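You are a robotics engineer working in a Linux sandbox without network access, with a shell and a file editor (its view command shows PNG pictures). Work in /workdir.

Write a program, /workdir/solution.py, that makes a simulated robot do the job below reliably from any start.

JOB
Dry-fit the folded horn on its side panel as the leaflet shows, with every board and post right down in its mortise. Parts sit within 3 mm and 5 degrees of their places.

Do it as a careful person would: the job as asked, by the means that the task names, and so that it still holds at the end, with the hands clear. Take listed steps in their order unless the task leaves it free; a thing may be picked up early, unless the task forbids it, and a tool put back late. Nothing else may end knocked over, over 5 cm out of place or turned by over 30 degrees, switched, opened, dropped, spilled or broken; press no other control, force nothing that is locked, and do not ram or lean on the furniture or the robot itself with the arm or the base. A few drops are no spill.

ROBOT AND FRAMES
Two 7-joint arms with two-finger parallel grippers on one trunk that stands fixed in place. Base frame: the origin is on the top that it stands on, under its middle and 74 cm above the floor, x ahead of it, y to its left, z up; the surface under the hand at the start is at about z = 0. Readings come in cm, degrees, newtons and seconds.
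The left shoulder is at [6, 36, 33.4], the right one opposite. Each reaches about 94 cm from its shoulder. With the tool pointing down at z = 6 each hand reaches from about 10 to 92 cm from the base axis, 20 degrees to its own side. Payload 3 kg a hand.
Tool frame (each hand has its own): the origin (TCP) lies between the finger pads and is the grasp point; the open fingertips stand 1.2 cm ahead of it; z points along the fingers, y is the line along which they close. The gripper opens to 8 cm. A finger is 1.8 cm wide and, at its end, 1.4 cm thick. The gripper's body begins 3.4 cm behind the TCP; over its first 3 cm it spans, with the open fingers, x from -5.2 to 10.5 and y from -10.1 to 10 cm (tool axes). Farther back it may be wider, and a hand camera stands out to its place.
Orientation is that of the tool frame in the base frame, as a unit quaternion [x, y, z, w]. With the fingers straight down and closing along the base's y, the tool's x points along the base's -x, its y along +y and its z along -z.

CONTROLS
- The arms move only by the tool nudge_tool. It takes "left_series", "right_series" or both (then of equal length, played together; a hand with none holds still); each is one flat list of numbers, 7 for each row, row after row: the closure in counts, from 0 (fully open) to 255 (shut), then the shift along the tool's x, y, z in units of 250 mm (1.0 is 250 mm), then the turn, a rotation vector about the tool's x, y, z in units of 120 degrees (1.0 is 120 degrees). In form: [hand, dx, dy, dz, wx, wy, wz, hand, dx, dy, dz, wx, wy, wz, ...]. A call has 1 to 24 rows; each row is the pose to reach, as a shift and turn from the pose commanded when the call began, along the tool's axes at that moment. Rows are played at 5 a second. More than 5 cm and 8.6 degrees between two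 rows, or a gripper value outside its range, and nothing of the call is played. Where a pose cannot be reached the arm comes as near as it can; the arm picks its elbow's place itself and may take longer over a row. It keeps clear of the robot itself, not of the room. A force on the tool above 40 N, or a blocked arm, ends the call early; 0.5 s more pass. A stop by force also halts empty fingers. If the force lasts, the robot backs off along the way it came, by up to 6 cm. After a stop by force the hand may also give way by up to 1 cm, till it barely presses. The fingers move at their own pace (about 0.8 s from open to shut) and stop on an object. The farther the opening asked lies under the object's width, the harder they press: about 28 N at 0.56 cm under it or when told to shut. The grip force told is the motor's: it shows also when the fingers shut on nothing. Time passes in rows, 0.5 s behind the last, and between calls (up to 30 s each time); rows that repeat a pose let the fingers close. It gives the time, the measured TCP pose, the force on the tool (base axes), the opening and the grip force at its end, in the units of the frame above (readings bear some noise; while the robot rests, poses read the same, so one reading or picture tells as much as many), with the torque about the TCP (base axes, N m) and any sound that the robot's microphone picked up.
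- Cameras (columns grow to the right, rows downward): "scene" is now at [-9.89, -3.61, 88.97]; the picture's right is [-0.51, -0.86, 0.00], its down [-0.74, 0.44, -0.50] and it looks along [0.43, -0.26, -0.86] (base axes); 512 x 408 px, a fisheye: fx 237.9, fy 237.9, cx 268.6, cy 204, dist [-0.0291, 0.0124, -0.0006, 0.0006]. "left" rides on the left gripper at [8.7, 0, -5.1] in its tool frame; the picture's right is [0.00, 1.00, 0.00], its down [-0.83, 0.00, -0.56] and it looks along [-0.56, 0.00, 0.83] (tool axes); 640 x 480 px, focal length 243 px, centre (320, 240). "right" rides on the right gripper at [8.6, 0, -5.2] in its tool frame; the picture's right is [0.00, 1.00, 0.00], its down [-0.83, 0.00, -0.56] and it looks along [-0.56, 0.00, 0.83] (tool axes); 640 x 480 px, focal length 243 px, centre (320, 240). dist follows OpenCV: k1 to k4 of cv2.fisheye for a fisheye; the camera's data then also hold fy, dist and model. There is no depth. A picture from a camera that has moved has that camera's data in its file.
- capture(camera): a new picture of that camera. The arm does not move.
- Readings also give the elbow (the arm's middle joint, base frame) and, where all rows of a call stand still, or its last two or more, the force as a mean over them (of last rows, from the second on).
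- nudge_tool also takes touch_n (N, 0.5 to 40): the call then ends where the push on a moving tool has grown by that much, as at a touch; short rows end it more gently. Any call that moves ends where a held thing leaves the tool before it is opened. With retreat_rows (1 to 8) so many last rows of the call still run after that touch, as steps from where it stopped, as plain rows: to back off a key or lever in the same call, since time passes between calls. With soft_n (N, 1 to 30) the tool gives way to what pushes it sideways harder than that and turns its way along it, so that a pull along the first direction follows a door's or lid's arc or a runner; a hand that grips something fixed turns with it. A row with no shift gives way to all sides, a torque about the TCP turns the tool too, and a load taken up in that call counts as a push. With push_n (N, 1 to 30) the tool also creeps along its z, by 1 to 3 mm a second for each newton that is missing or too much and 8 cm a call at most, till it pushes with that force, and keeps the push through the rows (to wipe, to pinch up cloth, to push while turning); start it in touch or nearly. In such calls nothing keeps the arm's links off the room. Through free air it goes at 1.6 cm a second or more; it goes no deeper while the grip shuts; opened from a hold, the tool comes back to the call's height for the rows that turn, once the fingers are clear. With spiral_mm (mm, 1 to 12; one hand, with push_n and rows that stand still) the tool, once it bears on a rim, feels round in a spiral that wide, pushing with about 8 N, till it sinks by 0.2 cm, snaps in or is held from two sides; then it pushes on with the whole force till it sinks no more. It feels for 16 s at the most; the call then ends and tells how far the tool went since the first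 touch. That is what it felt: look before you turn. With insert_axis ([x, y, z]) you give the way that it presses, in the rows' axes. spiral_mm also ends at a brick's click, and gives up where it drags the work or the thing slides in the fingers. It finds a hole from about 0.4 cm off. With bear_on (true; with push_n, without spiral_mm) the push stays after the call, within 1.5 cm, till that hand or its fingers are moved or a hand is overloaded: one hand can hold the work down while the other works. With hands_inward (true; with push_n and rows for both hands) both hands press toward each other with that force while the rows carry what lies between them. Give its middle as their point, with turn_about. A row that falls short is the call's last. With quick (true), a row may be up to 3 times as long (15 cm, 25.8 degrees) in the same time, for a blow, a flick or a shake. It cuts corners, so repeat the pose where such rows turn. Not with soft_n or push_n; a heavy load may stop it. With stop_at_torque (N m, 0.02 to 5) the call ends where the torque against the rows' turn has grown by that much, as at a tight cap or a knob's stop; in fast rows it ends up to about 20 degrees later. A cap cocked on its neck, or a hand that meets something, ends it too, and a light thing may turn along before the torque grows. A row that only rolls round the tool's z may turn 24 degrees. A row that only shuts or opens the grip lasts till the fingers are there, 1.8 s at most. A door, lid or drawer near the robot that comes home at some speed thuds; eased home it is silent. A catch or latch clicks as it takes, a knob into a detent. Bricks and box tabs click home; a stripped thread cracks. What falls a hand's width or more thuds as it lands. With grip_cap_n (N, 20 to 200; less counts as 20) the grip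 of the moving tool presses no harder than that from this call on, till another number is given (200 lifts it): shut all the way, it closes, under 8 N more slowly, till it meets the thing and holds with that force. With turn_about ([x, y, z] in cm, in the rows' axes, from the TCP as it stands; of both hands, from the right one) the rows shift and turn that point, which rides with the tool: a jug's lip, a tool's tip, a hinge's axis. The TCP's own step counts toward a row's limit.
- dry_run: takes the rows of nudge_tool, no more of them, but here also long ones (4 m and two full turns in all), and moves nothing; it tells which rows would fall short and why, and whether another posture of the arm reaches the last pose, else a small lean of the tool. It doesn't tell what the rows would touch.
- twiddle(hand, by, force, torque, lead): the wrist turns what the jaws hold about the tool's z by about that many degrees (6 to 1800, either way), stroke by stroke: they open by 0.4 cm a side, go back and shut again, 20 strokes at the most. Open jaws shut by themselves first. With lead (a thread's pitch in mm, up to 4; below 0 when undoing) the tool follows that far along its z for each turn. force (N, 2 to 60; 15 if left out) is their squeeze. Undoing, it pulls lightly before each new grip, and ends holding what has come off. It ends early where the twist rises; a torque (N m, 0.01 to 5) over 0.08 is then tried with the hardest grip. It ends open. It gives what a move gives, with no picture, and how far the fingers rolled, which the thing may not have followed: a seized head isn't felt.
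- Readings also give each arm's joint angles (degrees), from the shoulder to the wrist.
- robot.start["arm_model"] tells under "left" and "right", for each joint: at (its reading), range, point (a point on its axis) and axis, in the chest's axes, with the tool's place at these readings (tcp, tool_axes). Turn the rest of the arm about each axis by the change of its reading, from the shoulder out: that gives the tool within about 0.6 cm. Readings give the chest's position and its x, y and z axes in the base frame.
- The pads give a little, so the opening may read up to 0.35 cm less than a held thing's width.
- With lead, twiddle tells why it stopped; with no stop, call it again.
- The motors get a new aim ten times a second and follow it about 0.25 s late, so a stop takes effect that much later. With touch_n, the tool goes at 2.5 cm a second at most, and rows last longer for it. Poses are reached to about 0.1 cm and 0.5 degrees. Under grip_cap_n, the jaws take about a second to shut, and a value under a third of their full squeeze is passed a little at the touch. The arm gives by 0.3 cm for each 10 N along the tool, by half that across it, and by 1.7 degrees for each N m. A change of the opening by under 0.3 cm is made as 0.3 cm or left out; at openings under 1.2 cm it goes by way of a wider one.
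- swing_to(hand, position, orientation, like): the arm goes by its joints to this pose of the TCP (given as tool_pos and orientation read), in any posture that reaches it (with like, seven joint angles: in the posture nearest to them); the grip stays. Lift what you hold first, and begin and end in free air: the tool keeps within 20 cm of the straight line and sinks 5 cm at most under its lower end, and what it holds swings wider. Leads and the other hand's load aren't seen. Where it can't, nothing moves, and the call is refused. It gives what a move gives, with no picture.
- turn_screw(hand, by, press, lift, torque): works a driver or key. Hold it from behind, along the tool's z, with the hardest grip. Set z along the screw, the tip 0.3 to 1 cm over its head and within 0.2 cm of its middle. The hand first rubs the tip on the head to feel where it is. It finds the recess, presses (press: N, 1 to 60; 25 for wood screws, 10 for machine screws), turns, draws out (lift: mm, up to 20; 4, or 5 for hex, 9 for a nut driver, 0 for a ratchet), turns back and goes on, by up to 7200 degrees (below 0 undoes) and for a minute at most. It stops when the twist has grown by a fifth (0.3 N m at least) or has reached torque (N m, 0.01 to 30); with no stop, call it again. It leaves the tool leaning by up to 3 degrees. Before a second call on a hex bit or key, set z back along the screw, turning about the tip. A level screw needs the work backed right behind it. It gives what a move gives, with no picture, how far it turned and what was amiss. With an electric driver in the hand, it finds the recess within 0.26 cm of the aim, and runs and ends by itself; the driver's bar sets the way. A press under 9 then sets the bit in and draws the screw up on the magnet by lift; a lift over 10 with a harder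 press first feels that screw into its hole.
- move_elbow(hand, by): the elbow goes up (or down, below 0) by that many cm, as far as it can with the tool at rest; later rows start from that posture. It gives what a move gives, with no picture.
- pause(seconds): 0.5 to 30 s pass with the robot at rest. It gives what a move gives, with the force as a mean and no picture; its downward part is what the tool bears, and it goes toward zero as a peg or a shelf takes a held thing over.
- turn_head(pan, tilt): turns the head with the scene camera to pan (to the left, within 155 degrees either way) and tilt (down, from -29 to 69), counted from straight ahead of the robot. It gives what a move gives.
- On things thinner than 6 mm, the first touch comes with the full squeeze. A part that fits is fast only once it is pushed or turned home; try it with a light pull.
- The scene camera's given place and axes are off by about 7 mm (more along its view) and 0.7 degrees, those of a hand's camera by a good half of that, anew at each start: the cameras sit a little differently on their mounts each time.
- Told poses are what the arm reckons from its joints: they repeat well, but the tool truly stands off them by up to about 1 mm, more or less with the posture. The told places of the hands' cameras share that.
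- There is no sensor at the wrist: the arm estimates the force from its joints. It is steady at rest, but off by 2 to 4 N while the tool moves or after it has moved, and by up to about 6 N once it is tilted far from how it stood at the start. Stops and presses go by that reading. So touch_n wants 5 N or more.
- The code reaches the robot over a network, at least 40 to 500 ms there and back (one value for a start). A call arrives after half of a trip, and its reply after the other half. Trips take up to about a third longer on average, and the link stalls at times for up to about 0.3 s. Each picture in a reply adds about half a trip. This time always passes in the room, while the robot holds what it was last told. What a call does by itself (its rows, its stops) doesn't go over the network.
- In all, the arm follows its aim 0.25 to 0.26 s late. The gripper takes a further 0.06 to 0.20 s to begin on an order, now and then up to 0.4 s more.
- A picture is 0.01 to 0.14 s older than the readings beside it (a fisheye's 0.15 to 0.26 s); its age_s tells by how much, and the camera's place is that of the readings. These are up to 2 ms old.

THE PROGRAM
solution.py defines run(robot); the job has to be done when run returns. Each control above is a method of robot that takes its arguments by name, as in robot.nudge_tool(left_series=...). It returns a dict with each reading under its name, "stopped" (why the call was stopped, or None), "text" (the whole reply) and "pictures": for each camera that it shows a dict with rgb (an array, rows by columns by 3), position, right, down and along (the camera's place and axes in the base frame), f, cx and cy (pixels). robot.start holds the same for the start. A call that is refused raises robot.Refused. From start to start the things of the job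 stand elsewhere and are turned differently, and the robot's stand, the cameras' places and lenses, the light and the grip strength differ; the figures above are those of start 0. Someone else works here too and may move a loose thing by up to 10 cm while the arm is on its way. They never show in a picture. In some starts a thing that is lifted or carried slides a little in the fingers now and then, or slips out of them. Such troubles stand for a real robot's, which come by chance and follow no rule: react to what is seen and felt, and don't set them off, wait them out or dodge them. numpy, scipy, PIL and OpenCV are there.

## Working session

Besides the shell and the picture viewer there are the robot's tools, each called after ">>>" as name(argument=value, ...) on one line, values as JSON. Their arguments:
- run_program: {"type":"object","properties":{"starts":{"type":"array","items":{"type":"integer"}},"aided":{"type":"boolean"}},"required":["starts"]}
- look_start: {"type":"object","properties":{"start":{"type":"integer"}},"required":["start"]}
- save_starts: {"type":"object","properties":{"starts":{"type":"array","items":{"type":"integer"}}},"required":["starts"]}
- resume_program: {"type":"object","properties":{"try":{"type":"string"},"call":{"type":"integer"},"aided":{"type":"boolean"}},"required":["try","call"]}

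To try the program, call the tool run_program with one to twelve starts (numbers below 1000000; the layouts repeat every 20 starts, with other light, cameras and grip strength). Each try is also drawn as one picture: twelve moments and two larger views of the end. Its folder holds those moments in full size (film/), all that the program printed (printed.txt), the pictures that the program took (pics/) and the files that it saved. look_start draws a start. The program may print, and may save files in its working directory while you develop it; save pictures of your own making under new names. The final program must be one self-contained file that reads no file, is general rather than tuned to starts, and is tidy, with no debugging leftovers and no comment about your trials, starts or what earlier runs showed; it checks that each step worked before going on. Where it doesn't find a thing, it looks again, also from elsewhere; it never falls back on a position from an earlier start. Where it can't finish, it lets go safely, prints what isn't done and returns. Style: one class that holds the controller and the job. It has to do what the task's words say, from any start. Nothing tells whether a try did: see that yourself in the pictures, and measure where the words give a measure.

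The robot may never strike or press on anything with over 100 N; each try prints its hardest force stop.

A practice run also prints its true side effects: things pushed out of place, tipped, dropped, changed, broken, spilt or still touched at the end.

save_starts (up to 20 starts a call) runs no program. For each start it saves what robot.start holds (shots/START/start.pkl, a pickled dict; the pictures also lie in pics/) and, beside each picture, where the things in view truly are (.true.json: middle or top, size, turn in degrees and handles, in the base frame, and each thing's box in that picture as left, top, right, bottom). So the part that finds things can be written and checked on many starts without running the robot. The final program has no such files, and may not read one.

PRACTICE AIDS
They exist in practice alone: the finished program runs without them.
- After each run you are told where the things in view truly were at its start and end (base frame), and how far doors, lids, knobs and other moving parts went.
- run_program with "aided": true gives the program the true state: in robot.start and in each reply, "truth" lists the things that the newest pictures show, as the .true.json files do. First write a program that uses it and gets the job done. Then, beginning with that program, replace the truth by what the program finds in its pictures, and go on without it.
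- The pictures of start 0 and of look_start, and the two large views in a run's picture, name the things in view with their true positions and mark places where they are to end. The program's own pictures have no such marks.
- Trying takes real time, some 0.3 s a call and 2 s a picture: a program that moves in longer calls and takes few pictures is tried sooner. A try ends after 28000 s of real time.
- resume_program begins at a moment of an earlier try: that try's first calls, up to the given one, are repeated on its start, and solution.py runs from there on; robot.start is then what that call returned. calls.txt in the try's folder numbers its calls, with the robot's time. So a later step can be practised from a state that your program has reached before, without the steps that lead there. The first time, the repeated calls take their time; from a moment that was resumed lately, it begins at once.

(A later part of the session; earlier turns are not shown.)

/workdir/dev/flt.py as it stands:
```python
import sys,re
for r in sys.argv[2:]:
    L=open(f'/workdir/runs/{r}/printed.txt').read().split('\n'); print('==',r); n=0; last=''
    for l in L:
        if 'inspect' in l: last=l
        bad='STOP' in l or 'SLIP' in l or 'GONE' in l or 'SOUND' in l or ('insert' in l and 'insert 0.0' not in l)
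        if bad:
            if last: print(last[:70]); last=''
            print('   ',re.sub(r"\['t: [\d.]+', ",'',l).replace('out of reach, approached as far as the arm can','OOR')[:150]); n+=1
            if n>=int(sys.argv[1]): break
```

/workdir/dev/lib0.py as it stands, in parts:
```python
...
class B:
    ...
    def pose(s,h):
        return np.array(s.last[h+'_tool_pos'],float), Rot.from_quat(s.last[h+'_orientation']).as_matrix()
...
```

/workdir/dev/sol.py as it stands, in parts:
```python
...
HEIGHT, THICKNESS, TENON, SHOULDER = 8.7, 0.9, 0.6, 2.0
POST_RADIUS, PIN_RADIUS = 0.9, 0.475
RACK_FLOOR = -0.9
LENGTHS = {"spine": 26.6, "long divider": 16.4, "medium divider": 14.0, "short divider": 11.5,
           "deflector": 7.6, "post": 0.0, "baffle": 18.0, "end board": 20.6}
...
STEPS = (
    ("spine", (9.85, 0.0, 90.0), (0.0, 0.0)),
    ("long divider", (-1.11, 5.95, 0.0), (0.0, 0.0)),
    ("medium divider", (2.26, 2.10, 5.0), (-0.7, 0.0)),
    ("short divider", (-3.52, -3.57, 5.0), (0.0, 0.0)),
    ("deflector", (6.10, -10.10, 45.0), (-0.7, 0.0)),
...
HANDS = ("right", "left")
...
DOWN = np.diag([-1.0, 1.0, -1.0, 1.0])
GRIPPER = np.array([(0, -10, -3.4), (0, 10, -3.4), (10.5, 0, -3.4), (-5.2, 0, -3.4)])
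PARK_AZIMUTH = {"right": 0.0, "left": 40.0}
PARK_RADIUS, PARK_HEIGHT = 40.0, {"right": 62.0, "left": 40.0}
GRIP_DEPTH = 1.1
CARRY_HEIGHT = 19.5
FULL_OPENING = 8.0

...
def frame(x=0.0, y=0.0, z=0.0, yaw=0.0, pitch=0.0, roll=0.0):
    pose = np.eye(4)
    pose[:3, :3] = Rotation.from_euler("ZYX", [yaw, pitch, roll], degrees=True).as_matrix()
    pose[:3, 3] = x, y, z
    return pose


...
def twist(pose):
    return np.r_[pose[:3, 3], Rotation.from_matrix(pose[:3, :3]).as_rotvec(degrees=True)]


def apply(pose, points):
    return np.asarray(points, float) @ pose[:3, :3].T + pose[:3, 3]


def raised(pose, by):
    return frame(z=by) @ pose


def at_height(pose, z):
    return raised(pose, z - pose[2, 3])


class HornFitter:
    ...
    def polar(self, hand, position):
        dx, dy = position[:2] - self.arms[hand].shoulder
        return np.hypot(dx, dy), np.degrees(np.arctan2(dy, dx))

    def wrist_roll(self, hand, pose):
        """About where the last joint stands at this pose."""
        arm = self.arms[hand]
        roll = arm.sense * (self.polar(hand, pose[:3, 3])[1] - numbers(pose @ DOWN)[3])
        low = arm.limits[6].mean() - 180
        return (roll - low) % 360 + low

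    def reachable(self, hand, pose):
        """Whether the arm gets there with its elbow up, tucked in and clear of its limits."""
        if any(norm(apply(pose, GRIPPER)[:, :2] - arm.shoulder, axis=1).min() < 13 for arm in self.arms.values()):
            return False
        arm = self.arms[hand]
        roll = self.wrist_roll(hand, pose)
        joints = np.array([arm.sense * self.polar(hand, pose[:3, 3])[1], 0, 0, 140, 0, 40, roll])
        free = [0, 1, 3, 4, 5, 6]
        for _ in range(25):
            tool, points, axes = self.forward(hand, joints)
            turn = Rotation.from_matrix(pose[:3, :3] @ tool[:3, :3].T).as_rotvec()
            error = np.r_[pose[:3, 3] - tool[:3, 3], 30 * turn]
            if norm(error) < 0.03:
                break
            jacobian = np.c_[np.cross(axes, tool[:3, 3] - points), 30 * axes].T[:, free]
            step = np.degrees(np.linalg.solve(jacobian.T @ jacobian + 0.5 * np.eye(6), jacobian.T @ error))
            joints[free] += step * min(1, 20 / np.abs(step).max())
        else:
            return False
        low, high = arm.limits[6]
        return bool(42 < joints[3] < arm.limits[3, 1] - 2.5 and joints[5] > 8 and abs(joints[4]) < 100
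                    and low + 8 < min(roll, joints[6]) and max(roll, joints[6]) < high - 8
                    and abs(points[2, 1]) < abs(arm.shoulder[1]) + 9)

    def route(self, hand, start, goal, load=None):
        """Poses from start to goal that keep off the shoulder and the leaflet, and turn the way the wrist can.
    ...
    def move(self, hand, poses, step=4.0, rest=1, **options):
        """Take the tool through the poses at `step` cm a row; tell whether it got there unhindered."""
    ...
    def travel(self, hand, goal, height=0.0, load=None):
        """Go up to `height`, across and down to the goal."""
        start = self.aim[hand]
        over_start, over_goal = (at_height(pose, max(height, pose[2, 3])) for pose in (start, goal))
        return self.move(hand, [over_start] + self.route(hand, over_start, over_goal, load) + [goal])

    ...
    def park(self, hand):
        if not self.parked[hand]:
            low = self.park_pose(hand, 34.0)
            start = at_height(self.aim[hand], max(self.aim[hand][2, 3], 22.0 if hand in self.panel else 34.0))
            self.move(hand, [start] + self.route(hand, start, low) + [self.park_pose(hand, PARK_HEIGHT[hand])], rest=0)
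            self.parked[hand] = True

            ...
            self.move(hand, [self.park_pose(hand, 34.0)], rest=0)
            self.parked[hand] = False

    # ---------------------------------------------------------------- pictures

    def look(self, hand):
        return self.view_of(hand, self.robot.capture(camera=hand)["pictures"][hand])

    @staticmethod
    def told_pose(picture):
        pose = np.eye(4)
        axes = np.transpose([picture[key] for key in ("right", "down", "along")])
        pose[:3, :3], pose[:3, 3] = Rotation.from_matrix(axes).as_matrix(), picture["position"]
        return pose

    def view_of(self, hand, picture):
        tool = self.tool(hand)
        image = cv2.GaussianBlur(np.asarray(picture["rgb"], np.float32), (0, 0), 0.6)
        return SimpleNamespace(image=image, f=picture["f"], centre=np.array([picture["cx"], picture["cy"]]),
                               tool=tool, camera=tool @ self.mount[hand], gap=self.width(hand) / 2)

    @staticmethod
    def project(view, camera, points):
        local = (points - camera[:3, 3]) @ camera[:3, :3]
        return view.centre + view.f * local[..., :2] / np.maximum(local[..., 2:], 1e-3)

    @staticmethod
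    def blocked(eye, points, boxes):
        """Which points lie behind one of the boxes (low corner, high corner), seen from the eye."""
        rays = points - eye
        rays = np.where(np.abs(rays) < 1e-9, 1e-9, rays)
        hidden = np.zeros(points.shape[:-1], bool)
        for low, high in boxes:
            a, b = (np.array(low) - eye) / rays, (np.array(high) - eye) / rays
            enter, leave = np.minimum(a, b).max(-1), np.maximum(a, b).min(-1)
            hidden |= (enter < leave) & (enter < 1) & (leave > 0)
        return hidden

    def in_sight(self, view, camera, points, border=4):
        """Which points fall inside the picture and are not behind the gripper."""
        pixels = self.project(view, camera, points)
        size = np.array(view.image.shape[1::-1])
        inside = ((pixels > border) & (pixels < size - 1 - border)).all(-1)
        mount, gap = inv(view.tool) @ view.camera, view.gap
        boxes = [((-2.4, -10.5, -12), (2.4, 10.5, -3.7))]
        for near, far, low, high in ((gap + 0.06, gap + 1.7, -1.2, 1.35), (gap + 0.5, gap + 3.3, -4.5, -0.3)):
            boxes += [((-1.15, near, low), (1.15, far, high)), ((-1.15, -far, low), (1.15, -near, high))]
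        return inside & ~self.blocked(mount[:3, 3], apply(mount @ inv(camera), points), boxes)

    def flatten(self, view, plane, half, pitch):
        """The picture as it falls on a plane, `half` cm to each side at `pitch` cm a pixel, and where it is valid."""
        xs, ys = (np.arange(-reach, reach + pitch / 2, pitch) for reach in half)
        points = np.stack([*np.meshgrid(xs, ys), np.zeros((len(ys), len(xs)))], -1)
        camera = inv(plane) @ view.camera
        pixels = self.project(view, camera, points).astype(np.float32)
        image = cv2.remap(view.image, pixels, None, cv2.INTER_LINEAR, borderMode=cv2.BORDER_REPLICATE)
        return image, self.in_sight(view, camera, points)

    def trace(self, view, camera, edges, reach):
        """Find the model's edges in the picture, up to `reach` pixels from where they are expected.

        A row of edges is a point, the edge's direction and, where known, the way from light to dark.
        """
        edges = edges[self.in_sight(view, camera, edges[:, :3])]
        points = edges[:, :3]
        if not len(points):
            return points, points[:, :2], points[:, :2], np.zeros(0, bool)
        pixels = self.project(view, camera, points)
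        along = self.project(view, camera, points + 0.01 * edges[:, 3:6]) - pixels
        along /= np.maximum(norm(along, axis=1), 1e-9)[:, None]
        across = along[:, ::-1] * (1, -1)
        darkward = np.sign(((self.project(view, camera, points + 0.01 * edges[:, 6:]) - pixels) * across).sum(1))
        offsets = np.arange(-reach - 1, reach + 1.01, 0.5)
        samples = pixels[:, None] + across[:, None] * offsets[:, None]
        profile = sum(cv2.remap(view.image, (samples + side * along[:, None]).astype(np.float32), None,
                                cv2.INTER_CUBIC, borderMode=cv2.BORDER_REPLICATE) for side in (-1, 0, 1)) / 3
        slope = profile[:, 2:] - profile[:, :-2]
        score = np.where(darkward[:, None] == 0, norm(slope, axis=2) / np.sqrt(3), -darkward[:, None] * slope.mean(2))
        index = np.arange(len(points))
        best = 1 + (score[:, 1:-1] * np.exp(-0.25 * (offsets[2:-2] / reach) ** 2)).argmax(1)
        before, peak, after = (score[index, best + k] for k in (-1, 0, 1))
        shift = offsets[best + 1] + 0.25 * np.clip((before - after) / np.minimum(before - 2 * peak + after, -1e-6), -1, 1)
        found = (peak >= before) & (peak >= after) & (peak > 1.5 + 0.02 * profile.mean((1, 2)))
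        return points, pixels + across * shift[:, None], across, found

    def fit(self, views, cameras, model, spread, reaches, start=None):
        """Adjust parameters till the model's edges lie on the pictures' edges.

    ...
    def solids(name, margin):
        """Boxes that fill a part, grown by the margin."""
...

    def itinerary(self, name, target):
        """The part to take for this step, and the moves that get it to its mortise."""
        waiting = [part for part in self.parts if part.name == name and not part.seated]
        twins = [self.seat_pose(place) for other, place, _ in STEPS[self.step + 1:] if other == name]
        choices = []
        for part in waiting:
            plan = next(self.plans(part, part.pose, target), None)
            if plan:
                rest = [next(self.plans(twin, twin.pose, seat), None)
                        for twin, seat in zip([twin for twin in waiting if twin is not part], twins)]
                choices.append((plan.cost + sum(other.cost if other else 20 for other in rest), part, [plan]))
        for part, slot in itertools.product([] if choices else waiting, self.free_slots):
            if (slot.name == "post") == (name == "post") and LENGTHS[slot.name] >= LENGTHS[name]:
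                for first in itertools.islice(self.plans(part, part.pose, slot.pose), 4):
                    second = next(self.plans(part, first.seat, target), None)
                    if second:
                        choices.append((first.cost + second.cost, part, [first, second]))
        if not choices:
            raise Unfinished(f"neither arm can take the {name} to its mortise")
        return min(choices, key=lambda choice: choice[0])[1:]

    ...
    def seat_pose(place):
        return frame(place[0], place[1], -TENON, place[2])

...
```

View /workdir/start0/pics/000_scene.png

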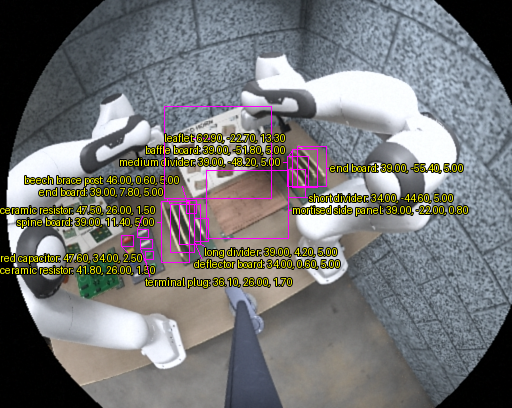

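```bash
cd /workdir; ls pics | head -100; ls runs/008_start3; tail -40 runs/008_start3/printed.txt | cut -c1-260; cat start0/pics/*.true.json 2>/dev/null | head -50
```

```text
a.png
b.png
m1.png
m_right.png
m_scene.png
calls.txt
film
film.png
log.pkl
pics
printed.txt
solution.py
[313s #64]    truth [-0.01 -0.01  0.19] 0 
[315s #64] lag [-0.014 -0.023  0.792  0.004  0.095  0.   ] [-0.014 -0.023  0.792  0.004  0.095  0.   ]
[317s #64] insert 0.0 [ 0.026  0.037 -0.008  0.004  0.095  0.   ] [0.6, 0.2, 0.2] [0.02, 0.01, 0.0]
[318s #64] press [ 0.046  0.017 -0.028  0.004  0.095  0.   ] [-0.1, -0.7, 6.5]
[318s #65] hold [ 0.045  0.003  0.056 -0.002  0.369] 0.765
[318s #65]    truth [-0.08 -0.04  0.22] 0 
[324s #66] after [ 0.027 -0.016  0.156 -0.072  0.     0.   ] 0.819
[328s #67] inspect end board right (0, 0, np.float64(0.0), 0) [-0.047  0.032  0.043 -0.004  0.     0.   ] 0.786
[333s #67] grip 0.87 [-0.034  0.016  0.015  0.     0.115  0.202]
[333s #68] hold [ 0.05   0.051 -0.003  0.115  1.219] 0.893
[333s #68]    truth [-0.01 -0.05  0.21] 0 
[333s #68] held [-0.112  0.051 -0.002  0.115  1.219  0.   ] [-0.019 -0.016  0.015  0.202 -0.115 -0.   ]
[337s #68] over 0.87
[337s #69] hold [ 0.089 -0.006 -0.023 -0.083  1.225] 0.847
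[337s #69]    truth [-0.01 -0.06  0.12] 0 
[342s #70] hold [ 0.084 -0.007 -0.003 -0.087  1.338] 0.839
[342s #70]    truth [ 0.03 -0.01  0.19] 0 
[344s #70] lag [ 0.04  -0.027  0.754 -0.091 -0.229 -0.115] [ 0.05   0.053  0.724 -0.091 -0.229 -0.115]
[346s #70] insert 0.0 [-0.02   0.069 -0.015 -0.092  0.     0.   ] [1.8, -0.1, 1.7] [-0.06, 0.23, 0.12]
[348s #70] press [-0.01   0.063 -0.015 -0.091  0.    -0.115] [-0.3, -1.0, 4.9]
[348s #71] hold [ 0.087 -0.003 -0.009 -0.043  1.306] 0.823
[348s #71]    truth [-0.02 -0.02  0.21] 0 
[353s #72] after [ 0.052  0.028  0.051 -0.215  0.     0.   ] 0.94
[357s #73] inspect end board right (0, 0, np.float64(0.0), 0) [-0.009  0.001  0.061  0.103  0.     0.   ] 0.938
[362s #73] grip 0.87 [ 0.028 -0.023  0.035 -0.     0.115  0.195]
[362s #74] hold [0.034 0.042 0.008 0.057 1.269] 0.82
[362s #74]    truth [0.04 0.02 0.23] 0 
[362s #74] held [-0.135  0.042  0.01   0.057  1.269  0.   ] [ 0.043  0.024  0.036  0.195 -0.115 -0.   ]
[365s #74] STOP right stopped in row 4 (right hand): the held thing left the tool; the commanded pose is now the measured one ['t: 364.6', "right joints allow a turn about the tool's z of: [170.0, -240.0]", 'stopped in row 4 (right hand): the held thing left t
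[367s #74] over 0.0
[367s #75] hold [-0.183 -0.059  0.297 -0.361  3.035] 0.284
[367s #75]    truth [  0.04 -14.73 -14.57] 90 SLIP
[372s #76] hold [-0.187 -0.118 -0.096 -0.87   0.287] 0.29
[372s #76]    truth [ -0.01 -15.44  -4.39] 90 SLIP
[374s #76] lag [-0.032 -0.01   0.784  0.08   0.115  0.   ] [-0.042 -0.01   0.784  0.08   0.115  0.   ]
[376s #76] insert 0.0 [-0.012 -0.02  -0.066  0.08   0.115  0.   ] [0.8, 1.0, 0.2] [-0.18, -0.03, 0.05]
[378s #76] press [-0.022 -0.04  -0.296  0.08   0.115  0.   ] [0.3, 0.3, -0.5]
[378s #77] hold [-0.129 -0.161  0.315 -1.512  3.467] 0.277
[378s #77]    truth [ -0.01 -15.41  -3.11] 90 SLIP
[383s #78] after [ 0.286 -0.006  0.099  0.045  0.     0.   ] 0.379
```

View /workdir/runs/008_start3/film.png

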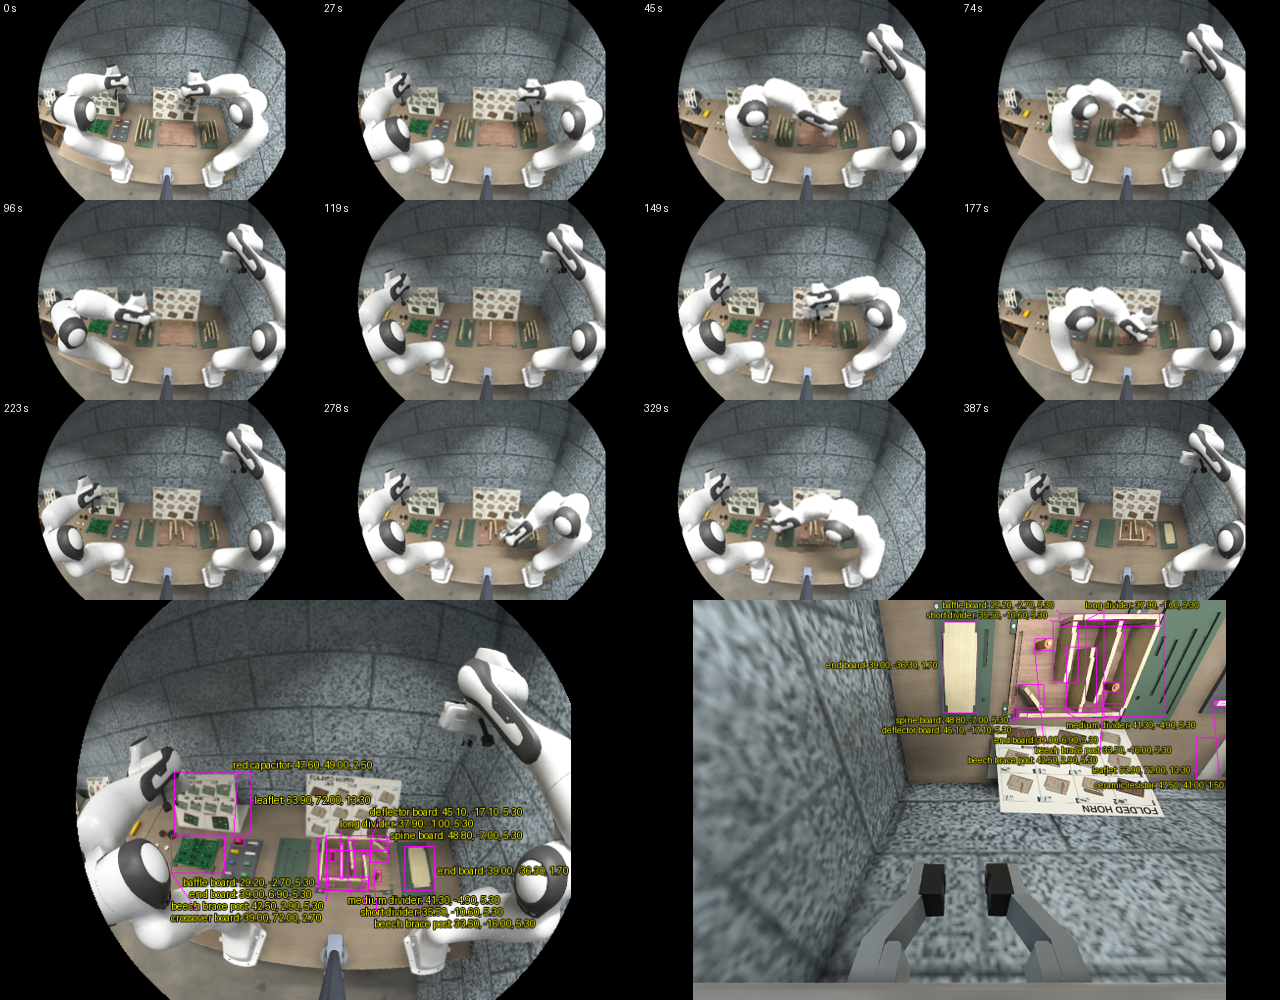

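```bash
cd /workdir; python3 dev/flt.py 14 008_start3 008_start4 008_start7 008_start11; tail -22 runs/008_start3/calls.txt | cut -c1-200; grep -n "" runs/008_start11/printed.txt | sed -n 1,32p | cut -c1-250
```

```text
== 008_start3
[228s #48] inspect post right (0, 60, 0, 0) [0.006 0.019 0.029 0.    0
    [234s #49]    truth [ 0.03 -0.08  0.23] 1 SLIP
[357s #73] inspect end board right (0, 0, np.float64(0.0), 0) [-0.009 
    [365s #74] STOP right stopped in row 4 (right hand): the held thing left the tool; the commanded pose is now the measured one "right joints allow a tu
    [367s #75]    truth [  0.04 -14.73 -14.57] 90 SLIP
    [372s #76]    truth [ -0.01 -15.44  -4.39] 90 SLIP
    [378s #77]    truth [ -0.01 -15.41  -3.11] 90 SLIP
== 008_start4
[82s #18] inspect spine right (0, 0, np.float64(0.0), 0) [-0.043  0.05
    [97s #20]    truth [ 0.07 -0.13 -1.53] 0 SLIP
    [102s #20] STOP right stopped in row 7 (right hand): the force on the tool changed by as much as was asked; the commanded pose now lies on the row's l
    [102s #21]    truth [ 0.09 -0.03 -1.5 ] 1 SLIP
    [108s #22]    truth [ 0.05  0.   -1.14] 1 SLIP
    [115s #22] insert 0.15 [ 0.016 -0.256  1.15  -0.19   0.047 -0.324] [-4.6, -9.4, 29.5] [0.02, -0.05, -0.02]
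    [115s #23]    truth [ 0.05  0.07 -1.07] 2 SLIP
    [123s #23] insert -0.15 [-0.054 -0.256  1.12  -0.028  0.048 -0.324] [-3.8, 1.0, 27.8] [0.25, 0.19, 0.04]
    [123s #24]    truth [ 0.02  0.07 -1.04] 2 SLIP
    [130s #24] insert 0.3 [ 0.005 -0.153  1.09  -0.352  0.21  -0.001] [-3.7, -18.8, 27.9] [0.16, 0.1, 0.15]
    [130s #25]    truth [ 0.05 -0.02 -1.01] 1 SLIP
    [138s #25] insert -0.3 [-0.143 -0.225  1.1    0.053 -0.033 -0.243] [-2.9, 8.0, 26.7] [0.02, 0.34, -0.09]
    [138s #26]    truth [ 0.01  0.04 -1.02] 2 SLIP
    [143s #27]    truth [-0.01  0.11 -0.99] 2 SLIP
[155s #29] inspect long divider right (0, 0, np.float64(0.0), 0) [-0.0
    [161s #30]    truth [ 0.01 -0.    0.14] 1 SLIP
== 008_start7
[71s #18] inspect spine left (0, 180, np.float64(0.0), 0) [ 0.085 -0.0
    [90s #21]    truth [-0.03  0.02 -1.21] 0 SLIP
    [95s #22]    truth [-0.06 -0.02 -1.29] 0 SLIP
    [102s #22] insert 0.15 [0.11  0.217 1.316 0.127 0.047 0.325] [-2.4, 13.4, 23.0] [0.12, 0.0, -0.12]
    [102s #23]    truth [ 0.01  0.02 -1.19] 1 SLIP
    [110s #23] insert -0.15 [ 0.014  0.117  1.276 -0.036 -0.439  0.324] [-2.5, -1.2, 19.2] [0.07, -0.13, -0.09]
    [110s #24]    truth [-0.07  0.02 -1.25] 0 SLIP
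    [117s #24] insert 0.3 [0.109 0.234 1.225 0.128 0.128 0.082] [-3.0, 20.1, 24.4] [0.12, 0.09, -0.3]
    [117s #25]    truth [ 0.01 -0.02 -1.2 ] 1 SLIP
    [124s #25] insert -0.3 [ 0.015  0.056  1.226 -0.036 -0.52   0.243] [-1.0, -6.2, 16.7] [0.0, -0.14, -0.11]
    [124s #26]    truth [-0.06 -0.03 -1.2 ] 0 SLIP
    [129s #27]    truth [-0.06  0.04 -1.2 ] 0 SLIP
[216s #41] inspect short divider right (0, 0, np.float64(0.0), 20) [ 0
    [228s #43]    truth [-0.03 -0.03 -0.92] 0 SLIP
    [234s #44]    truth [-0.08 -0.12 -0.86] 0 SLIP
    [239s #45]    truth [ 0.02 -0.02 -0.92] 0 SLIP
== 008_start11
[72s #18] inspect spine right (0, 0, np.float64(0.0), 0) [-0.064  0.01
    [86s #20] STOP right stopped in row 2 (right hand): the held thing left the tool; the commanded pose is now the measured one "right joints allow a tur
    [86s #21]    truth [  0.03   4.61 -11.1 ] 90 SLIP
    [98s #22]    truth [ 0.01  4.62 -2.97] 90 SLIP
[108s #24] inspect long divider right (0, 0, np.float64(0.0), 0) [-0.0
    [124s #26] STOP right stopped in row 7 (right hand): the force on the tool changed by as much as was asked; the commanded pose now lies on the row's l
    [129s #28]    truth [ 0.05 -0.    0.68] 5 SLIP
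    [136s #28] insert 0.15 [ 0.228  0.068  0.7   -0.396 -0.572  0.117] [-3.6, -0.9, 19.1] [-0.26, -0.13, -0.12]
    [136s #29]    truth [ 0.02 -0.02  0.67] 5 SLIP
    [142s #29] insert -0.15 [-0.182  0.112  0.65  -0.395 -0.573  0.002] [-4.3, -1.0, 17.3] [-0.35, -0.07, -0.05]
    [142s #30]    truth [ 0.03 -0.07  0.62] 5 SLIP
    [149s #30] insert 0.3 [ 0.363  0.084  0.69  -0.395 -0.458  0.001] [-3.4, -1.2, 17.7] [-0.31, 0.01, 0.06]
    [149s #31]    truth [ 0.07 -0.04  0.68] 5 SLIP
    [156s #31] insert -0.3 [-0.272  0.148  0.61   0.177 -0.572  0.115] [-2.5, -1.9, 15.2] [-0.14, -0.01, 0.06]
    [156s #32]    truth [0.02 0.   0.66] 6 SLIP
    [161s #33]    truth [ 0.02 -0.05  0.84] 7 SLIP
248 356.8 s capture
249 358.7 s nudge_tool
250 360.6 s nudge_tool
251 362.2 s nudge_tool
252 362.3 s capture
253 363.5 s nudge_tool
254 364.6 s nudge_tool
255 366.6 s nudge_tool
256 366.8 s capture
257 372.0 s nudge_tool
258 372.0 s capture
259 373.3 s nudge_tool
260 374.3 s nudge_tool
261 376.4 s nudge_tool
262 377.8 s nudge_tool
263 377.9 s capture
264 378.9 s nudge_tool
265 380.3 s nudge_tool
266 381.7 s nudge_tool
267 383.2 s nudge_tool
268 383.3 s capture
269 386.7 s nudge_tool
1:[22s #6] calibration right [ 0.141  0.103  0.34   0.404  0.202 -0.172] [29.002 -6.991  1.48  -0.105  0.     0.   ] 0.868 5
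2:[22s #6] survey right [  2. -28.  25.   0.  25.   0.]
3:[28s #7] survey right [  4. -21.  22.   0.  25.   0.]
4:[29s #8] survey right [  0. -34.  22.   0.  15.   0.]
5:[55s #14] calibration left [0.132 0.062 0.078 0.459 0.239 0.077] [28.976 -6.918  1.556 -0.139  0.     0.   ] 0.887 5
6:[55s #14] survey left [ 2. 28. 25. -0. 25. -0.]
7:[58s #15] survey left [ 4. 21. 22. -0. 25. -0.]
8:[60s #16] survey left [ 0. 34. 22. -0. 15. -0.]
9:[62s #17] parts 10
10:[72s #18] inspect spine right (0, 0, np.float64(0.0), 0) [-0.064  0.019  0.009  0.029  0.     0.   ] 0.908
11:[78s #18] grip 0.88 [ 0.039 -0.049 -0.07   0.     0.115 -0.306]
12:[78s #19] hold [ 0.002  0.029 -0.017 -0.125  0.256] 0.861
13:[78s #19]    truth [0.05 0.02 0.  ] 0 
14:[78s #19] held [-0.032  0.029 -0.017 -0.125  0.256 -0.   ] [ 0.055  0.049 -0.07  -0.306 -0.115  0.   ]
15:[84s #19] over 0.88
16:[84s #20] hold [-0.002 -0.001  0.011 -0.038 -0.095] 0.803
17:[84s #20]    truth [-0.03 -0.   -0.07] 0 
18:[86s #20] STOP right stopped in row 2 (right hand): the held thing left the tool; the commanded pose is now the measured one ['t: 86.4', "right joints allow a turn about the tool's z of: [160.0, -160.0]", 'heard: thud', 'stopped in row 2 (right ha
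19:[86s #21] hold [ 0.394  0.081 -0.004  0.553  2.973] 0.283
20:[86s #21]    truth [  0.03   4.61 -11.1 ] 90 SLIP
21:[94s #21] lag [ 0.021  0.021  0.76  -0.02   0.129  0.081] [ 0.021  0.021  0.76  -0.02   0.129  0.081]
22:[96s #21] insert 0.0 [-0.019  0.041 -0.03  -0.02   0.129  0.081] [0.9, 2.1, 0.9] [-0.16, 0.09, 0.07]
23:[98s #21] press [-0.019  0.031 -0.27  -0.02   0.129  0.081] [-0.2, 0.5, 1.7]
24:[98s #22] hold [-0.043  0.144  0.325  0.276 -2.695] 0.309
25:[98s #22]    truth [ 0.01  4.62 -2.97] 90 SLIP
26:[104s #23] after [ 0.203  0.143  0.002 -0.076  0.     0.   ] 0.36
27:[108s #24] inspect long divider right (0, 0, np.float64(0.0), 0) [-0.065  0.02   0.056 -0.088  0.     0.   ] 0.926
28:[114s #24] grip 0.88 [ 0.005 -0.029 -0.04   0.115  0.229 -0.193]
29:[114s #25] hold [ 0.046  0.025  0.02  -0.157 -0.097] 0.823
30:[114s #25]    truth [0.03 0.01 0.03] 0 
31:[114s #25] held [ 0.059  0.024  0.02  -0.157 -0.097  0.   ] [ 0.035  0.045 -0.04  -0.193 -0.229  0.115]
32:[119s #25] over 0.88
```

```bash
cd /workdir; sed -n 425,482p dev/sol.py; python3 dev/flt.py 8 008_start2 008_start15 | cut -c1-330; grep -h STOP runs/008_start2/printed.txt runs/008_start15/printed.txt | cut -c1-420 | head -8
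```

```text
                if score > best[0]:
                    best = score, plane @ frame(column * pitch - reach, row * pitch - reach, 0, turn)
        return best

    def find_panel(self):
        """A rough pose of the panel, from high above the bench."""
        bench = frame(40.0, 0.0, PANEL_SIZE[2])
        for hand, ahead, yaw in (("right", 0, 20), ("left", 0, -60), ("right", 12, 20), ("left", 12, -60), ("right", 6, 0)):
            self.engage(hand)
            side = self.arms[hand].shoulder
            self.travel(hand, frame(side[0] + 37 + ahead, side[1], 44, yaw, 15) @ DOWN)
            view = self.look(hand)
            score, panel = self.match_panel(view, bench, 48, range(0, 360, 4), pitch=0.4)
            if score > 0.8:
                return self.match_panel(view, panel, 2, np.arange(-3, 3.1, 1.0))[1]
        raise Unfinished("the side panel was not found")

    def viewpoint(self, hand, x, y, z, yaw, tilt):
        """The reachable tool pose nearest to this one over the panel, or None."""
        pose = self.panel[hand] @ frame(x, y, z, yaw, tilt) @ DOWN
        radius, azimuth = self.polar(hand, pose[:3, 3])
        outward = frame(yaw=azimuth)[:3, 0] * (1 if radius < 50 else -1)
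        for shift in range(12):
            shifted = frame(*outward * shift) @ pose
            if self.reachable(hand, shifted):
                return shifted
        return None

    def calibrate(self, hand, rough):
        """Find how this hand's camera sits on its mount, and where this arm has to go to meet the panel."""
        self.engage(hand)
        self.panel[hand] = rough
        self.opening[hand] = FULL_OPENING
        ahead = self.polar(hand, rough[:3, 3])[1] - numbers(rough)[3]
        views, cameras = [], []
        for turn, tilt, forward, aside, z in ((0, 0, -3, -5, 18), (0, 25, 4, 5, 16), (-75, 5, -3, 0, 18), (-35, 20, 3, -4, 17),
                                              (75, 5, -3, 0, 18), (35, 20, 3, 4, 17), (0, 10, 0, 0, 20), (50, 0, -4, 0, 21)):
            if len(views) >= 5:
                break
            x, y, _ = apply(frame(yaw=ahead + turn), (forward, aside, 0))
            pose = self.viewpoint(hand, x, y, z, ahead + turn, tilt)
            if pose is not None and self.travel(hand, pose):
                view = self.look(hand)
                camera = self.camera_over_panel(view, rough)
                if camera is not None:
                    views.append(view)
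                    cameras.append(camera)
        if len(views) < 3 or not self.solve_mount(hand, views, cameras):
            raise Unfinished(f"the {hand} camera did not get a good look at the mortises")

    def camera_over_panel(self, view, rough):
        """The camera's pose in the panel's frame, from one close picture."""
        _, panel = self.match_panel(view, rough, 4, (-1.5, 0.0, 1.5), np.arange(-2.5, 2.6, 0.5), 0.2)
        camera = inv(panel) @ view.camera
        change, share = self.fit([view], lambda p: [frame(*p) @ camera], self.panel_edges, (0.5,) * 3 + (1,) * 3, (6, 4, 2))
        return frame(*change) @ camera if share > 0.5 else None

    def solve_mount(self, hand, views, cameras):
== 008_start2
[140s #30] inspect medium divider right (0, 0, np.float64(0.0), 20) [-
    [180s #35] STOP left None 'left hand OOR: row 9 (row 9: the arm would meet the other arm; short by 2.0 cm and 3.0 degrees)', "left joints allow a turn
[180s #36] inspect short divider left (180, 0, np.float64(0.0), 0) [ 0
    [183s #36] STOP left None 'left hand OOR: row 2 (row 2: the arm would meet the other arm; short by 2.9 cm and 1.0 degrees)', "left joints allow a turn
    [184s #36] STOP left None 'left hand OOR: row 1 (row 1: the arm would meet the other arm; short by 0.7 cm and 0.0 degrees)', "left joints allow a turn
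== 008_start15
[76s #18] inspect spine left (0, 180, np.float64(0.0), 0) [-0.143  0.0
    [102s #22]    truth [-0.1  -0.07  0.01] 1 SLIP
    [110s #22] insert 0.15 [ 0.068  0.066  0.281  0.113 -0.371  0.003] [-1.3, 5.9, 9.6] [-0.2, -0.31, 0.11]
    [110s #23]    truth [-0.07 -0.15 -0.07] 1 SLIP
    [117s #23] insert -0.15 [-0.046 -0.003  0.191  0.032  0.116  0.162] [1.8, -5.4, 4.8] [0.4, -0.21, 0.18]
    [119s #24]    truth [-0.19 -0.07 -0.17] 0 SLIP
[130s #26] inspect long divider left (0, 0, np.float64(0.0), 0) [-0.12
    [157s #30]    truth [-0.13 -0.03 -0.01] 1 SLIP
[254s #44] inspect deflector left (0, 180, np.float64(0.0), 0) [-0.075
    [290s #48] STOP left None 'left hand OOR: row 4 (row 4: the arm would meet the other arm; short by 1.9 cm and 6.0 degrees)', "left joints allow a turn
[349s #56] inspect post left (300, 300, 0, 0) [-0.185  0.02  -0.002  0
    [355s #57]    truth [-0.02  0.08 -0.03] 1 SLIP
[180s #35] STOP left None ['t: 180.1', 'left hand out of reach, approached as far as the arm can: row 9 (row 9: the arm would meet the other arm; short by 2.0 cm and 3.0 degrees)', "left joints allow a turn about the tool's z of: [130.0, 0.0]"]
[183s #36] STOP left None ['t: 182.9', 'left hand out of reach, approached as far as the arm can: row 2 (row 2: the arm would meet the other arm; short by 2.9 cm and 1.0 degrees)', "left joints allow a turn about the tool's z of: [130.0, -150.0]"]
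[184s #36] STOP left None ['t: 183.7', 'left hand out of reach, approached as far as the arm can: row 1 (row 1: the arm would meet the other arm; short by 0.7 cm and 0.0 degrees)', "left joints allow a turn about the tool's z of: [130.0, -40.0]"]
[290s #48] STOP left None ['t: 290.0', 'left hand out of reach, approached as far as the arm can: row 4 (row 4: the arm would meet the other arm; short by 1.9 cm and 6.0 degrees)', "left joints allow a turn about the tool's z of: [140.0, 0.0]"]
[526s #79] STOP left None ['t: 526.1', 'left hand out of reach, approached as far as the arm can: row 2 (row 2: the arm would meet the other arm; short by 1.0 cm and 3.0 degrees)', "left joints allow a turn about the tool's z of: [190.0, 0.0]"]
[606s #89] STOP left None ['t: 606.0', 'left hand out of reach, approached as far as the arm can: row 2 (row 2: the arm would meet the other arm; short by 1.6 cm and 0.0 degrees)', "left joints allow a turn about the tool's z of: [90.0, 0.0]"]
[608s #90] STOP left None ['t: 608.2', 'left hand out of reach, approached as far as the arm can: row 4 (row 4: the arm would meet the other arm; short by 0.6 cm and 0.0 degrees)', "left joints allow a turn about the tool's z of: [90.0, 0.0]"]
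[609s #90] STOP left None ['t: 609.3', 'left hand out of reach, approached as far as the arm can: row 1 (row 1: the arm would meet the other arm; short by 3.9 cm and 0.0 degrees)', "left joints allow a turn about the tool's z of: [90.0, 0.0]"]
```

```bash
cd /workdir; cp dev/sol.py dev/sol_v1.py; python3 - <<'EOF'
import re
s=open('dev/sol.py').read()
s=s.replace('''GRIP_DEPTH = 1.1
CARRY_HEIGHT = 19.5
''','''GRIP_DEPTHS = (2.7, 2.3, 1.9, 1.5)
FINGER_GAPS = (0.6, 0.4, 0.22)
CARRY_HEIGHT = 19.5
''')
s=s.replace('''        if any(norm(apply(pose, GRIPPER)[:, :2] - arm.shoulder, axis=1).min() < 13 for arm in self.arms.values()):
            return False
        arm = self.arms[hand]
''','''        arm, other = self.arms[hand], self.arms[HANDS[hand == HANDS[0]]]
        outline, spine = apply(pose, GRIPPER)[:, :2], apply(pose, [(0, 0, 0), (0, 0, -25)])[:, :2]
        if any(norm(points - shoulder, axis=1).min() < room for points, shoulder, room in (
                (outline, arm.shoulder, 13), (outline, other.shoulder, 15), (spine, other.shoulder, 26))):
            return False
''')
a=s.index('    @staticmethod\n    def grasp_pose'); b=s.index('    def itinerary')
s=s[:a]+'''    @staticmethod
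    def grasp_pose(turn, offset=0.0, tilt=0.0, depth=0.0):
        """The tool in a part's frame: `offset` from the middle toward the camera's side, which `tilt` raises."""
        return frame(z=HEIGHT - depth, yaw=turn) @ frame(-offset, pitch=tilt) @ DOWN

    @staticmethod
    def corners(name):
        half = max(LENGTHS[name] / 2, POST_RADIUS)
        return np.array([(x, 0, z) for x in np.linspace(-half, half, 5) for z in (0, HEIGHT)])

    @staticmethod
    def girth(name):
        return 2 * POST_RADIUS if name == "post" else THICKNESS

    def touches(self, points, name, pose, margin):
        """Whether any of the points comes within the margin of a part at this pose."""
        local = apply(inv(pose), points)
        if name == "post":
            local[:, 0], local[:, 1] = norm(local[:, :2], axis=1) * 0.72, 0
        return any(((local > low) & (local < high)).all(1).any() for low, high in self.solids(name, margin))

    def room_to_open(self, part, pose, grasp):
        """The widest opening with which the gripper takes or leaves a part at this pose without touching anything."""
        others = [(other.name, other.pose) for other in self.parts if other is not part]
        body = apply(pose @ grasp, UNDERSIDE)
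        if any(self.touches(body, *item, 0.3) for item in others + [(part.name, pose)]):
            return None
        for gap in FINGER_GAPS:
            opening = self.girth(part.name) + 2 * gap
            fingers = apply(pose @ grasp, [(x, side * (opening / 2 + share * back), z) for x in (-1.1, 0, 1.1)
                                           for side in (-1, 1) for share in (0.3, 0.65, 1) for z, back in FINGER_BACK])
            if not any(self.touches(fingers, *item, 0.06) for item in others):
                return opening
        return None

    def plans(self, part, source, target):
        """Ways to carry a part from source to target (panel frame), the most comfortable first."""
        name = part.name
        if name == "post":
            turns, flips, offsets = range(0, 360, 30), range(0, 360, 30), (0,)
        else:
            turns, flips = (0, 180), (0,) if name == "baffle" and target[2, 3] > RACK_FLOOR + 0.15 else (0, 180)
            offsets = [s for s in np.arange(-4, 4.1, 0.5) if abs(s) <= LENGTHS[name] / 2 - SHOULDER + 0.25]
        options = []
        for hand, turn, flip, offset, tilt in itertools.product(HANDS, turns, flips, offsets, (0, 10, 15, 20, 25)):
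            grasp, seat = self.grasp_pose(turn, offset, tilt), target @ frame(yaw=flip)
            ends = [self.panel[hand] @ pose @ grasp for pose in (source, seat)]
            radii = [self.polar(hand, pose[:3, 3])[0] for pose in ends]
            if min(radii) < 27.5 - 0.25 * tilt or max(radii) > 81:
                continue
            rolls = [self.wrist_roll(hand, pose) for pose in ends]
            cost = (tilt / 6 + abs(offset) * (0.4 + LENGTHS[name] / 25) + (abs(rolls[0]) + abs(rolls[1])) / 150
                    + max(0, max(radii) - 72) / 4 + 0.5 * self.parked[hand])
            options += [SimpleNamespace(hand=hand, grasp=raised(grasp, -depth), seat=seat, how=(turn, flip, offset, tilt, depth),
                                        cost=cost + 4 * (GRIP_DEPTHS[0] - depth)) for depth in GRIP_DEPTHS]
        for plan in sorted(options, key=lambda option: option.cost):
            hand = plan.hand
            plan.openings = [self.room_to_open(part, pose, plan.grasp) for pose in (source, plan.seat)]
            if None in plan.openings:
                continue
            ends = [self.panel[hand] @ pose @ plan.grasp for pose in (source, plan.seat)]
            lifted = [at_height(pose, CARRY_HEIGHT) for pose in ends]
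            if not all(self.reachable(hand, pose) for pose in ends + lifted):
                continue
            load = apply(inv(plan.grasp), self.corners(name))
            path = self.route(hand, *lifted, load)
            swept = np.vstack([apply(pose, load)[:, :2] for pose in path])
            if (all(norm(swept - arm.shoulder, axis=1).min() > 12 for arm in self.arms.values())
                    and all(self.reachable(hand, pose) for pose in path[::4])):
                yield plan

'''+s[b:]
s=s.replace('''PARK_AZIMUTH =''','''UNDERSIDE = np.array([(x, y, -3.4) for x in np.arange(-5.2, 10.5, 0.4) for y in np.arange(-10.2, 10.3, 0.6)
                      if abs(x) < 2.5 or abs(y) < 2.0])
FINGER_BACK = ((1.2, 1.4), (-0.45, 1.7), (-1.3, 2.05), (-2.1, 2.4), (-2.6, 2.4), (-3.2, 2.4))
PARK_AZIMUTH =''')
open('dev/sol.py','w').write(s)
EOF
cat > dev/t_plan.py <<'EOF'
import pickle,sys,time,itertools
from sol import *
np.set_printoptions(suppress=True,precision=2,linewidth=160)
class R: start=pickle.load(open('/workdir/shots/0/start.pkl','rb'))
RACK=[('spine',0,33.4,0),('long divider',0,26.2,0),('medium divider',0,-26.2,0),('short divider',-5,-22.6,0),('deflector',-5,22.6,0),('post',7,22.6,0),('post',7,-22.6,0),('baffle',0,-29.8,180),('end board',0,29.8,0),('end board',0,-33.4,0)]
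if __name__=='__main__':
  for P in itertools.product((29,34,39),(-27,-22,-17,-12,-7)):
    t=time.time(); j=HornFitter(R); j.panel={h:frame(*P,1.5) for h in HANDS}; j.parked={'right':False,'left':True}
    j.parts=[SimpleNamespace(name=n,pose=frame(x,y,RACK_FLOOR,a),seated=False) for n,x,y,a in RACK]; j.free_slots=[]; out=[]
    for j.step,(name,place,side) in enumerate(STEPS):
        try: part,plans=j.itinerary(name,j.seat_pose(place))
        except Unfinished as e: out.append('NONE'); continue
        j.free_slots.append(SimpleNamespace(name=name,pose=part.pose)); part.pose=plans[-1].seat; part.seated=True
        j.parked={h:h!=plans[-1].hand for h in HANDS}
        out.append(name[:3]+':'+'+'.join(p.hand[0].upper()+'%d,%d'%p.how[:2]+(f's{p.how[2]:g}' if p.how[2] else '')+(f't{p.how[3]}' if p.how[3] else '')+(f'd{p.how[4]}' if p.how[4]!=2.7 else '') for p in plans))
    print(P,' '.join(out),round(time.time()-t),flush=True)
EOF
cd dev; time python3 t_plan.py
```

```text
(29, -27) spi:R0,0 lon:L0,0 med:R0,0s-0.5t10d2.3 sho:R0,0s-4t20d1.9 def:L0,180 pos:L300,0 NONE NONE end:L0,0 NONE 73
(29, -22) spi:R0,0 lon:L0,0 med:R0,0s-0.5t15d1.9 sho:R0,0s-2.5t25d1.5 def:L0,180 pos:L300,0 NONE NONE end:L0,0 NONE 80
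(29, -17) spi:R0,0 lon:L0,0 med:R0,0s-4t10d2.3 sho:R0,0s-3.5t25d1.5 def:L0,180s-1 pos:L300,0 NONE NONE end:R0,0 NONE 159
(29, -12) spi:R0,0 lon:R0,0 med:L0,180s-4 sho:R0,0s-4t25d1.5 def:R0,0d2.3 pos:R60,0 pos:R0,0t25d1.5 baf:R180,180s-4t10d2.3+L180,0s-1t10d1.9 end:R0,0 end:R0,0s-1.5t15d1.5 52
(29, -7) spi:R0,0s-1.5 lon:R0,0 med:L180,180s3 sho:R0,0s-3t25d1.5 def:R0,0 pos:R60,0 pos:L300,0 baf:L180,180s-3t10d2.3+L180,0s-3t10d2.3 end:R0,0s-4t10d2.3 end:R0,0s-0.5t10d1.9 26
(34, -27) spi:R0,0 lon:L0,0 med:R0,0s-0.5 sho:R0,0s-0.5t15d2.3 def:R0,0 pos:R330,90 pos:R90,240t25d2.3 NONE end:R0,0 end:R0,0t10d1.9 25
(34, -22) spi:R0,0 lon:R0,0 med:R0,0s-2d2.3 sho:R0,0s-1.5t15d2.3 def:R0,0 pos:R0,60 pos:R90,240t25d2.3 baf:R180,180d2.3+L180,0s3.5 end:R0,0 end:L0,0 20
(34, -17) spi:R0,0 lon:R0,0 med:R0,0s-0.5t10d2.3 sho:R0,0s-2.5t15d2.3 def:R0,0 pos:R0,60 pos:R90,240t25d2.3 baf:R180,180s-3.5+L180,0 end:R0,0s-1d2.3 end:L0,0 25
(34, -12) spi:R0,0 lon:R0,0 med:L0,0 sho:L0,0s-3 def:L0,180 pos:R0,60 pos:L330,330 baf:R180,180t10d1.9+L180,0s-2 end:L0,0 end:R0,0t10d1.9 11
(34, -7) spi:R0,0 lon:R0,0 med:L0,0 sho:L0,0s-2.5 def:R0,0 pos:R0,60 pos:L330,330 baf:L180,0 end:R0,0 end:R0,0t10d1.9 6
(39, -27) spi:R0,0 lon:R0,0 med:R0,0 sho:R0,0s-2.5 def:R0,0 pos:R330,90 pos:L300,0 baf:R180,180+L180,0 end:L0,0 end:R0,0 9
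(39, -22) spi:R0,0 lon:R0,0 med:R0,0 sho:R0,0t10d2.3 def:R0,0 pos:R0,60 pos:L330,330 baf:R180,180+L180,0 end:L0,0 end:R0,0 8
(39, -17) spi:R0,0 lon:R0,0 med:R0,0 sho:R0,0t10d2.3 def:R0,0 pos:R0,60 pos:L330,330 baf:R0,0s-3.5d1.9 end:R0,0 end:R0,0 7
(39, -12) spi:R0,0 lon:R0,0 med:R0,0s-0.5 sho:L0,0 def:L0,180 pos:R0,60 pos:L330,330 baf:R0,0 end:R0,0 end:R0,0 7
(39, -7) spi:R0,0 lon:R0,0 med:R0,0s-0.5 sho:L0,0 def:L0,180 pos:R0,60 pos:R60,330 baf:R0,0s0.5 end:R0,0 end:R0,0 4
real	8m34.671s
user	7m25.904s
sys	0m0.876s
```

```bash
cd /workdir; cat > dev/exp5.py <<'EOF'


import pickle
np.set_printoptions(suppress=True, precision=1, linewidth=200)
def run(robot):
    j = HornFitter(robot)
    print(robot.start["arm_model"]["right"]["range"])
    j.park("right")
    j.travel("left", frame(40, -5, 34, -60) @ DOWN)
    def dry(hand, poses):
        series = []
        for row in poses:
            c = twist(inv(j.aim[hand]) @ row)
            series += [0, *(c[:3] / 25).tolist(), *(c[3:] / 120).tolist()]
        return robot.dry_run(**{hand + "_series": series})
    out = {}
    first = True
    for tag in ("A", "B"):
        if tag == "B":
            j.move("right", [frame(6 + 30, -36, 85, 0, -45) @ DOWN, frame(6 + 15, -36, 100, 0, -80) @ DOWN])
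        print(tag, j.reading["right_joint angles"], j.reading["right_elbow"], j.reading["right_tool_pos"], j.reading["stopped"])
        for z in (7.5, 19.5):
            for yaw in (0, -90):
                for x in (19, 23, 27, 31, 35):
                    ys = list(range(-12, -57, -3))
                    r = dry("left", [frame(x + 8, -5, z, yaw) @ DOWN] + [frame(x, y, z, yaw) @ DOWN for y in ys])
                    if first:
                        print({k: v for k, v in r.items() if k != "pictures"})
                        first = False
                    out[tag, z, yaw, x] = r["text"]
    pickle.dump(out, open("dry.pkl", "wb"))
EOF
cat dev/sol.py dev/exp5.py > solution.py
```

```text
(no output)
```

>>> run_program(starts=[15])

```text
start 15: the program ran to its end; ended at 25 s after 43 calls; force stops 0; side effects: none; picture: runs/009_start15/film.png
truly, at the start (base frame, cm): spine board middle [29.0, 11.4, 5.0], turned 0.0 degrees; long divider middle [29.0, 4.2, 5.0], turned 0.0 degrees; medium divider middle [29.0, -48.2, 5.0], turned 0.0 degrees; short divider middle [24.0, -44.6, 5.0], turned 0.0 degrees; deflector board middle [24.0, 0.6, 5.0], turned 0.0 degrees; baffle board middle [29.0, -51.8, 5.0], turned 0.0 degrees; end board middle [29.0, 7.8, 5.0], turned 0.0 degrees; end board middle [29.0, -55.4, 5.0], turned 0.0 degrees; beech brace post middle [36.0, 0.6, 5.0], turned 90.0 degrees; beech brace post middle [36.0, -44.6, 5.0], turned 90.0 degrees; leaflet middle [53.7, -24.9, 13.3], turned -89.0 degrees; ceramic resistor middle [37.5, 26.0, 1.5], turned -90.0 degrees; ceramic resistor middle [31.8, 26.0, 1.5], turned -90.0 degrees; red capacitor middle [37.6, 34.0, 2.5], turned -90.0 degrees; mortised side panel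 middle [29.0, -22.0, 0.8], turned -90.0 degrees; yellow capacitor middle [31.8, 34.0, 2.2], turned -90.0 degrees
truly, at the end (base frame, cm): spine board middle [29.0, 11.4, 5.0], turned 0.0 degrees; long divider middle [29.0, 4.2, 5.0], turned 0.0 degrees; medium divider middle [29.0, -48.2, 5.0], turned 0.0 degrees; short divider middle [24.0, -44.6, 5.0], turned 0.0 degrees; deflector board middle [24.0, 0.6, 5.0], turned 0.0 degrees; baffle board middle [29.0, -51.8, 5.0], turned 0.0 degrees; end board middle [29.0, 7.8, 5.0], turned 0.0 degrees; end board middle [29.0, -55.4, 5.0], turned 0.0 degrees; beech brace post middle [36.0, 0.6, 5.0], turned 90.0 degrees; beech brace post middle [36.0, -44.6, 5.0], turned 90.0 degrees; leaflet middle [53.7, -24.9, 13.3], turned -89.0 degrees; mortised side panel middle [29.0, -22.0, 0.8], turned -90.0 degrees; ceramic resistor middle [37.5, 26.0, 1.5], turned -90.0 degrees
[[-164.0, 164.0], [-99.0, 99.0], [-164.0, 164.0], [6.0, 174.0], [-164.0, 164.0], [-33.0, 179.0], [-209.0, 119.0]]
A [-2.9, -22.3, 2.0, 98.9, 0.8, 103.3, -0.9] [1.69, -35.49, 65.79] [45.93, -36.04, 61.96] None
{'stopped': None, 'text': "left hand would fall short: row 7, 8, 9, 10, 11, 12, 13, 14, 15, 16 (row 7: the arm would meet the robot's body; short by 2.4 cm and 0.0 degrees; no clear posture reaches the last pose from here)", 'left hand would fall short': "row 7, 8, 9, 10, 11, 12, 13, 14, 15, 16 (row 7: the arm would meet the robot's body; short by 2.4 cm and 0.0 degrees; no clear posture reaches the last pose from here)"}
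B [-2.2, -55.0, 0.0, 88.3, 2.2, 66.5, -1.4] [-15.09, -35.2, 58.29] [20.98, -35.97, 100.01] None
```

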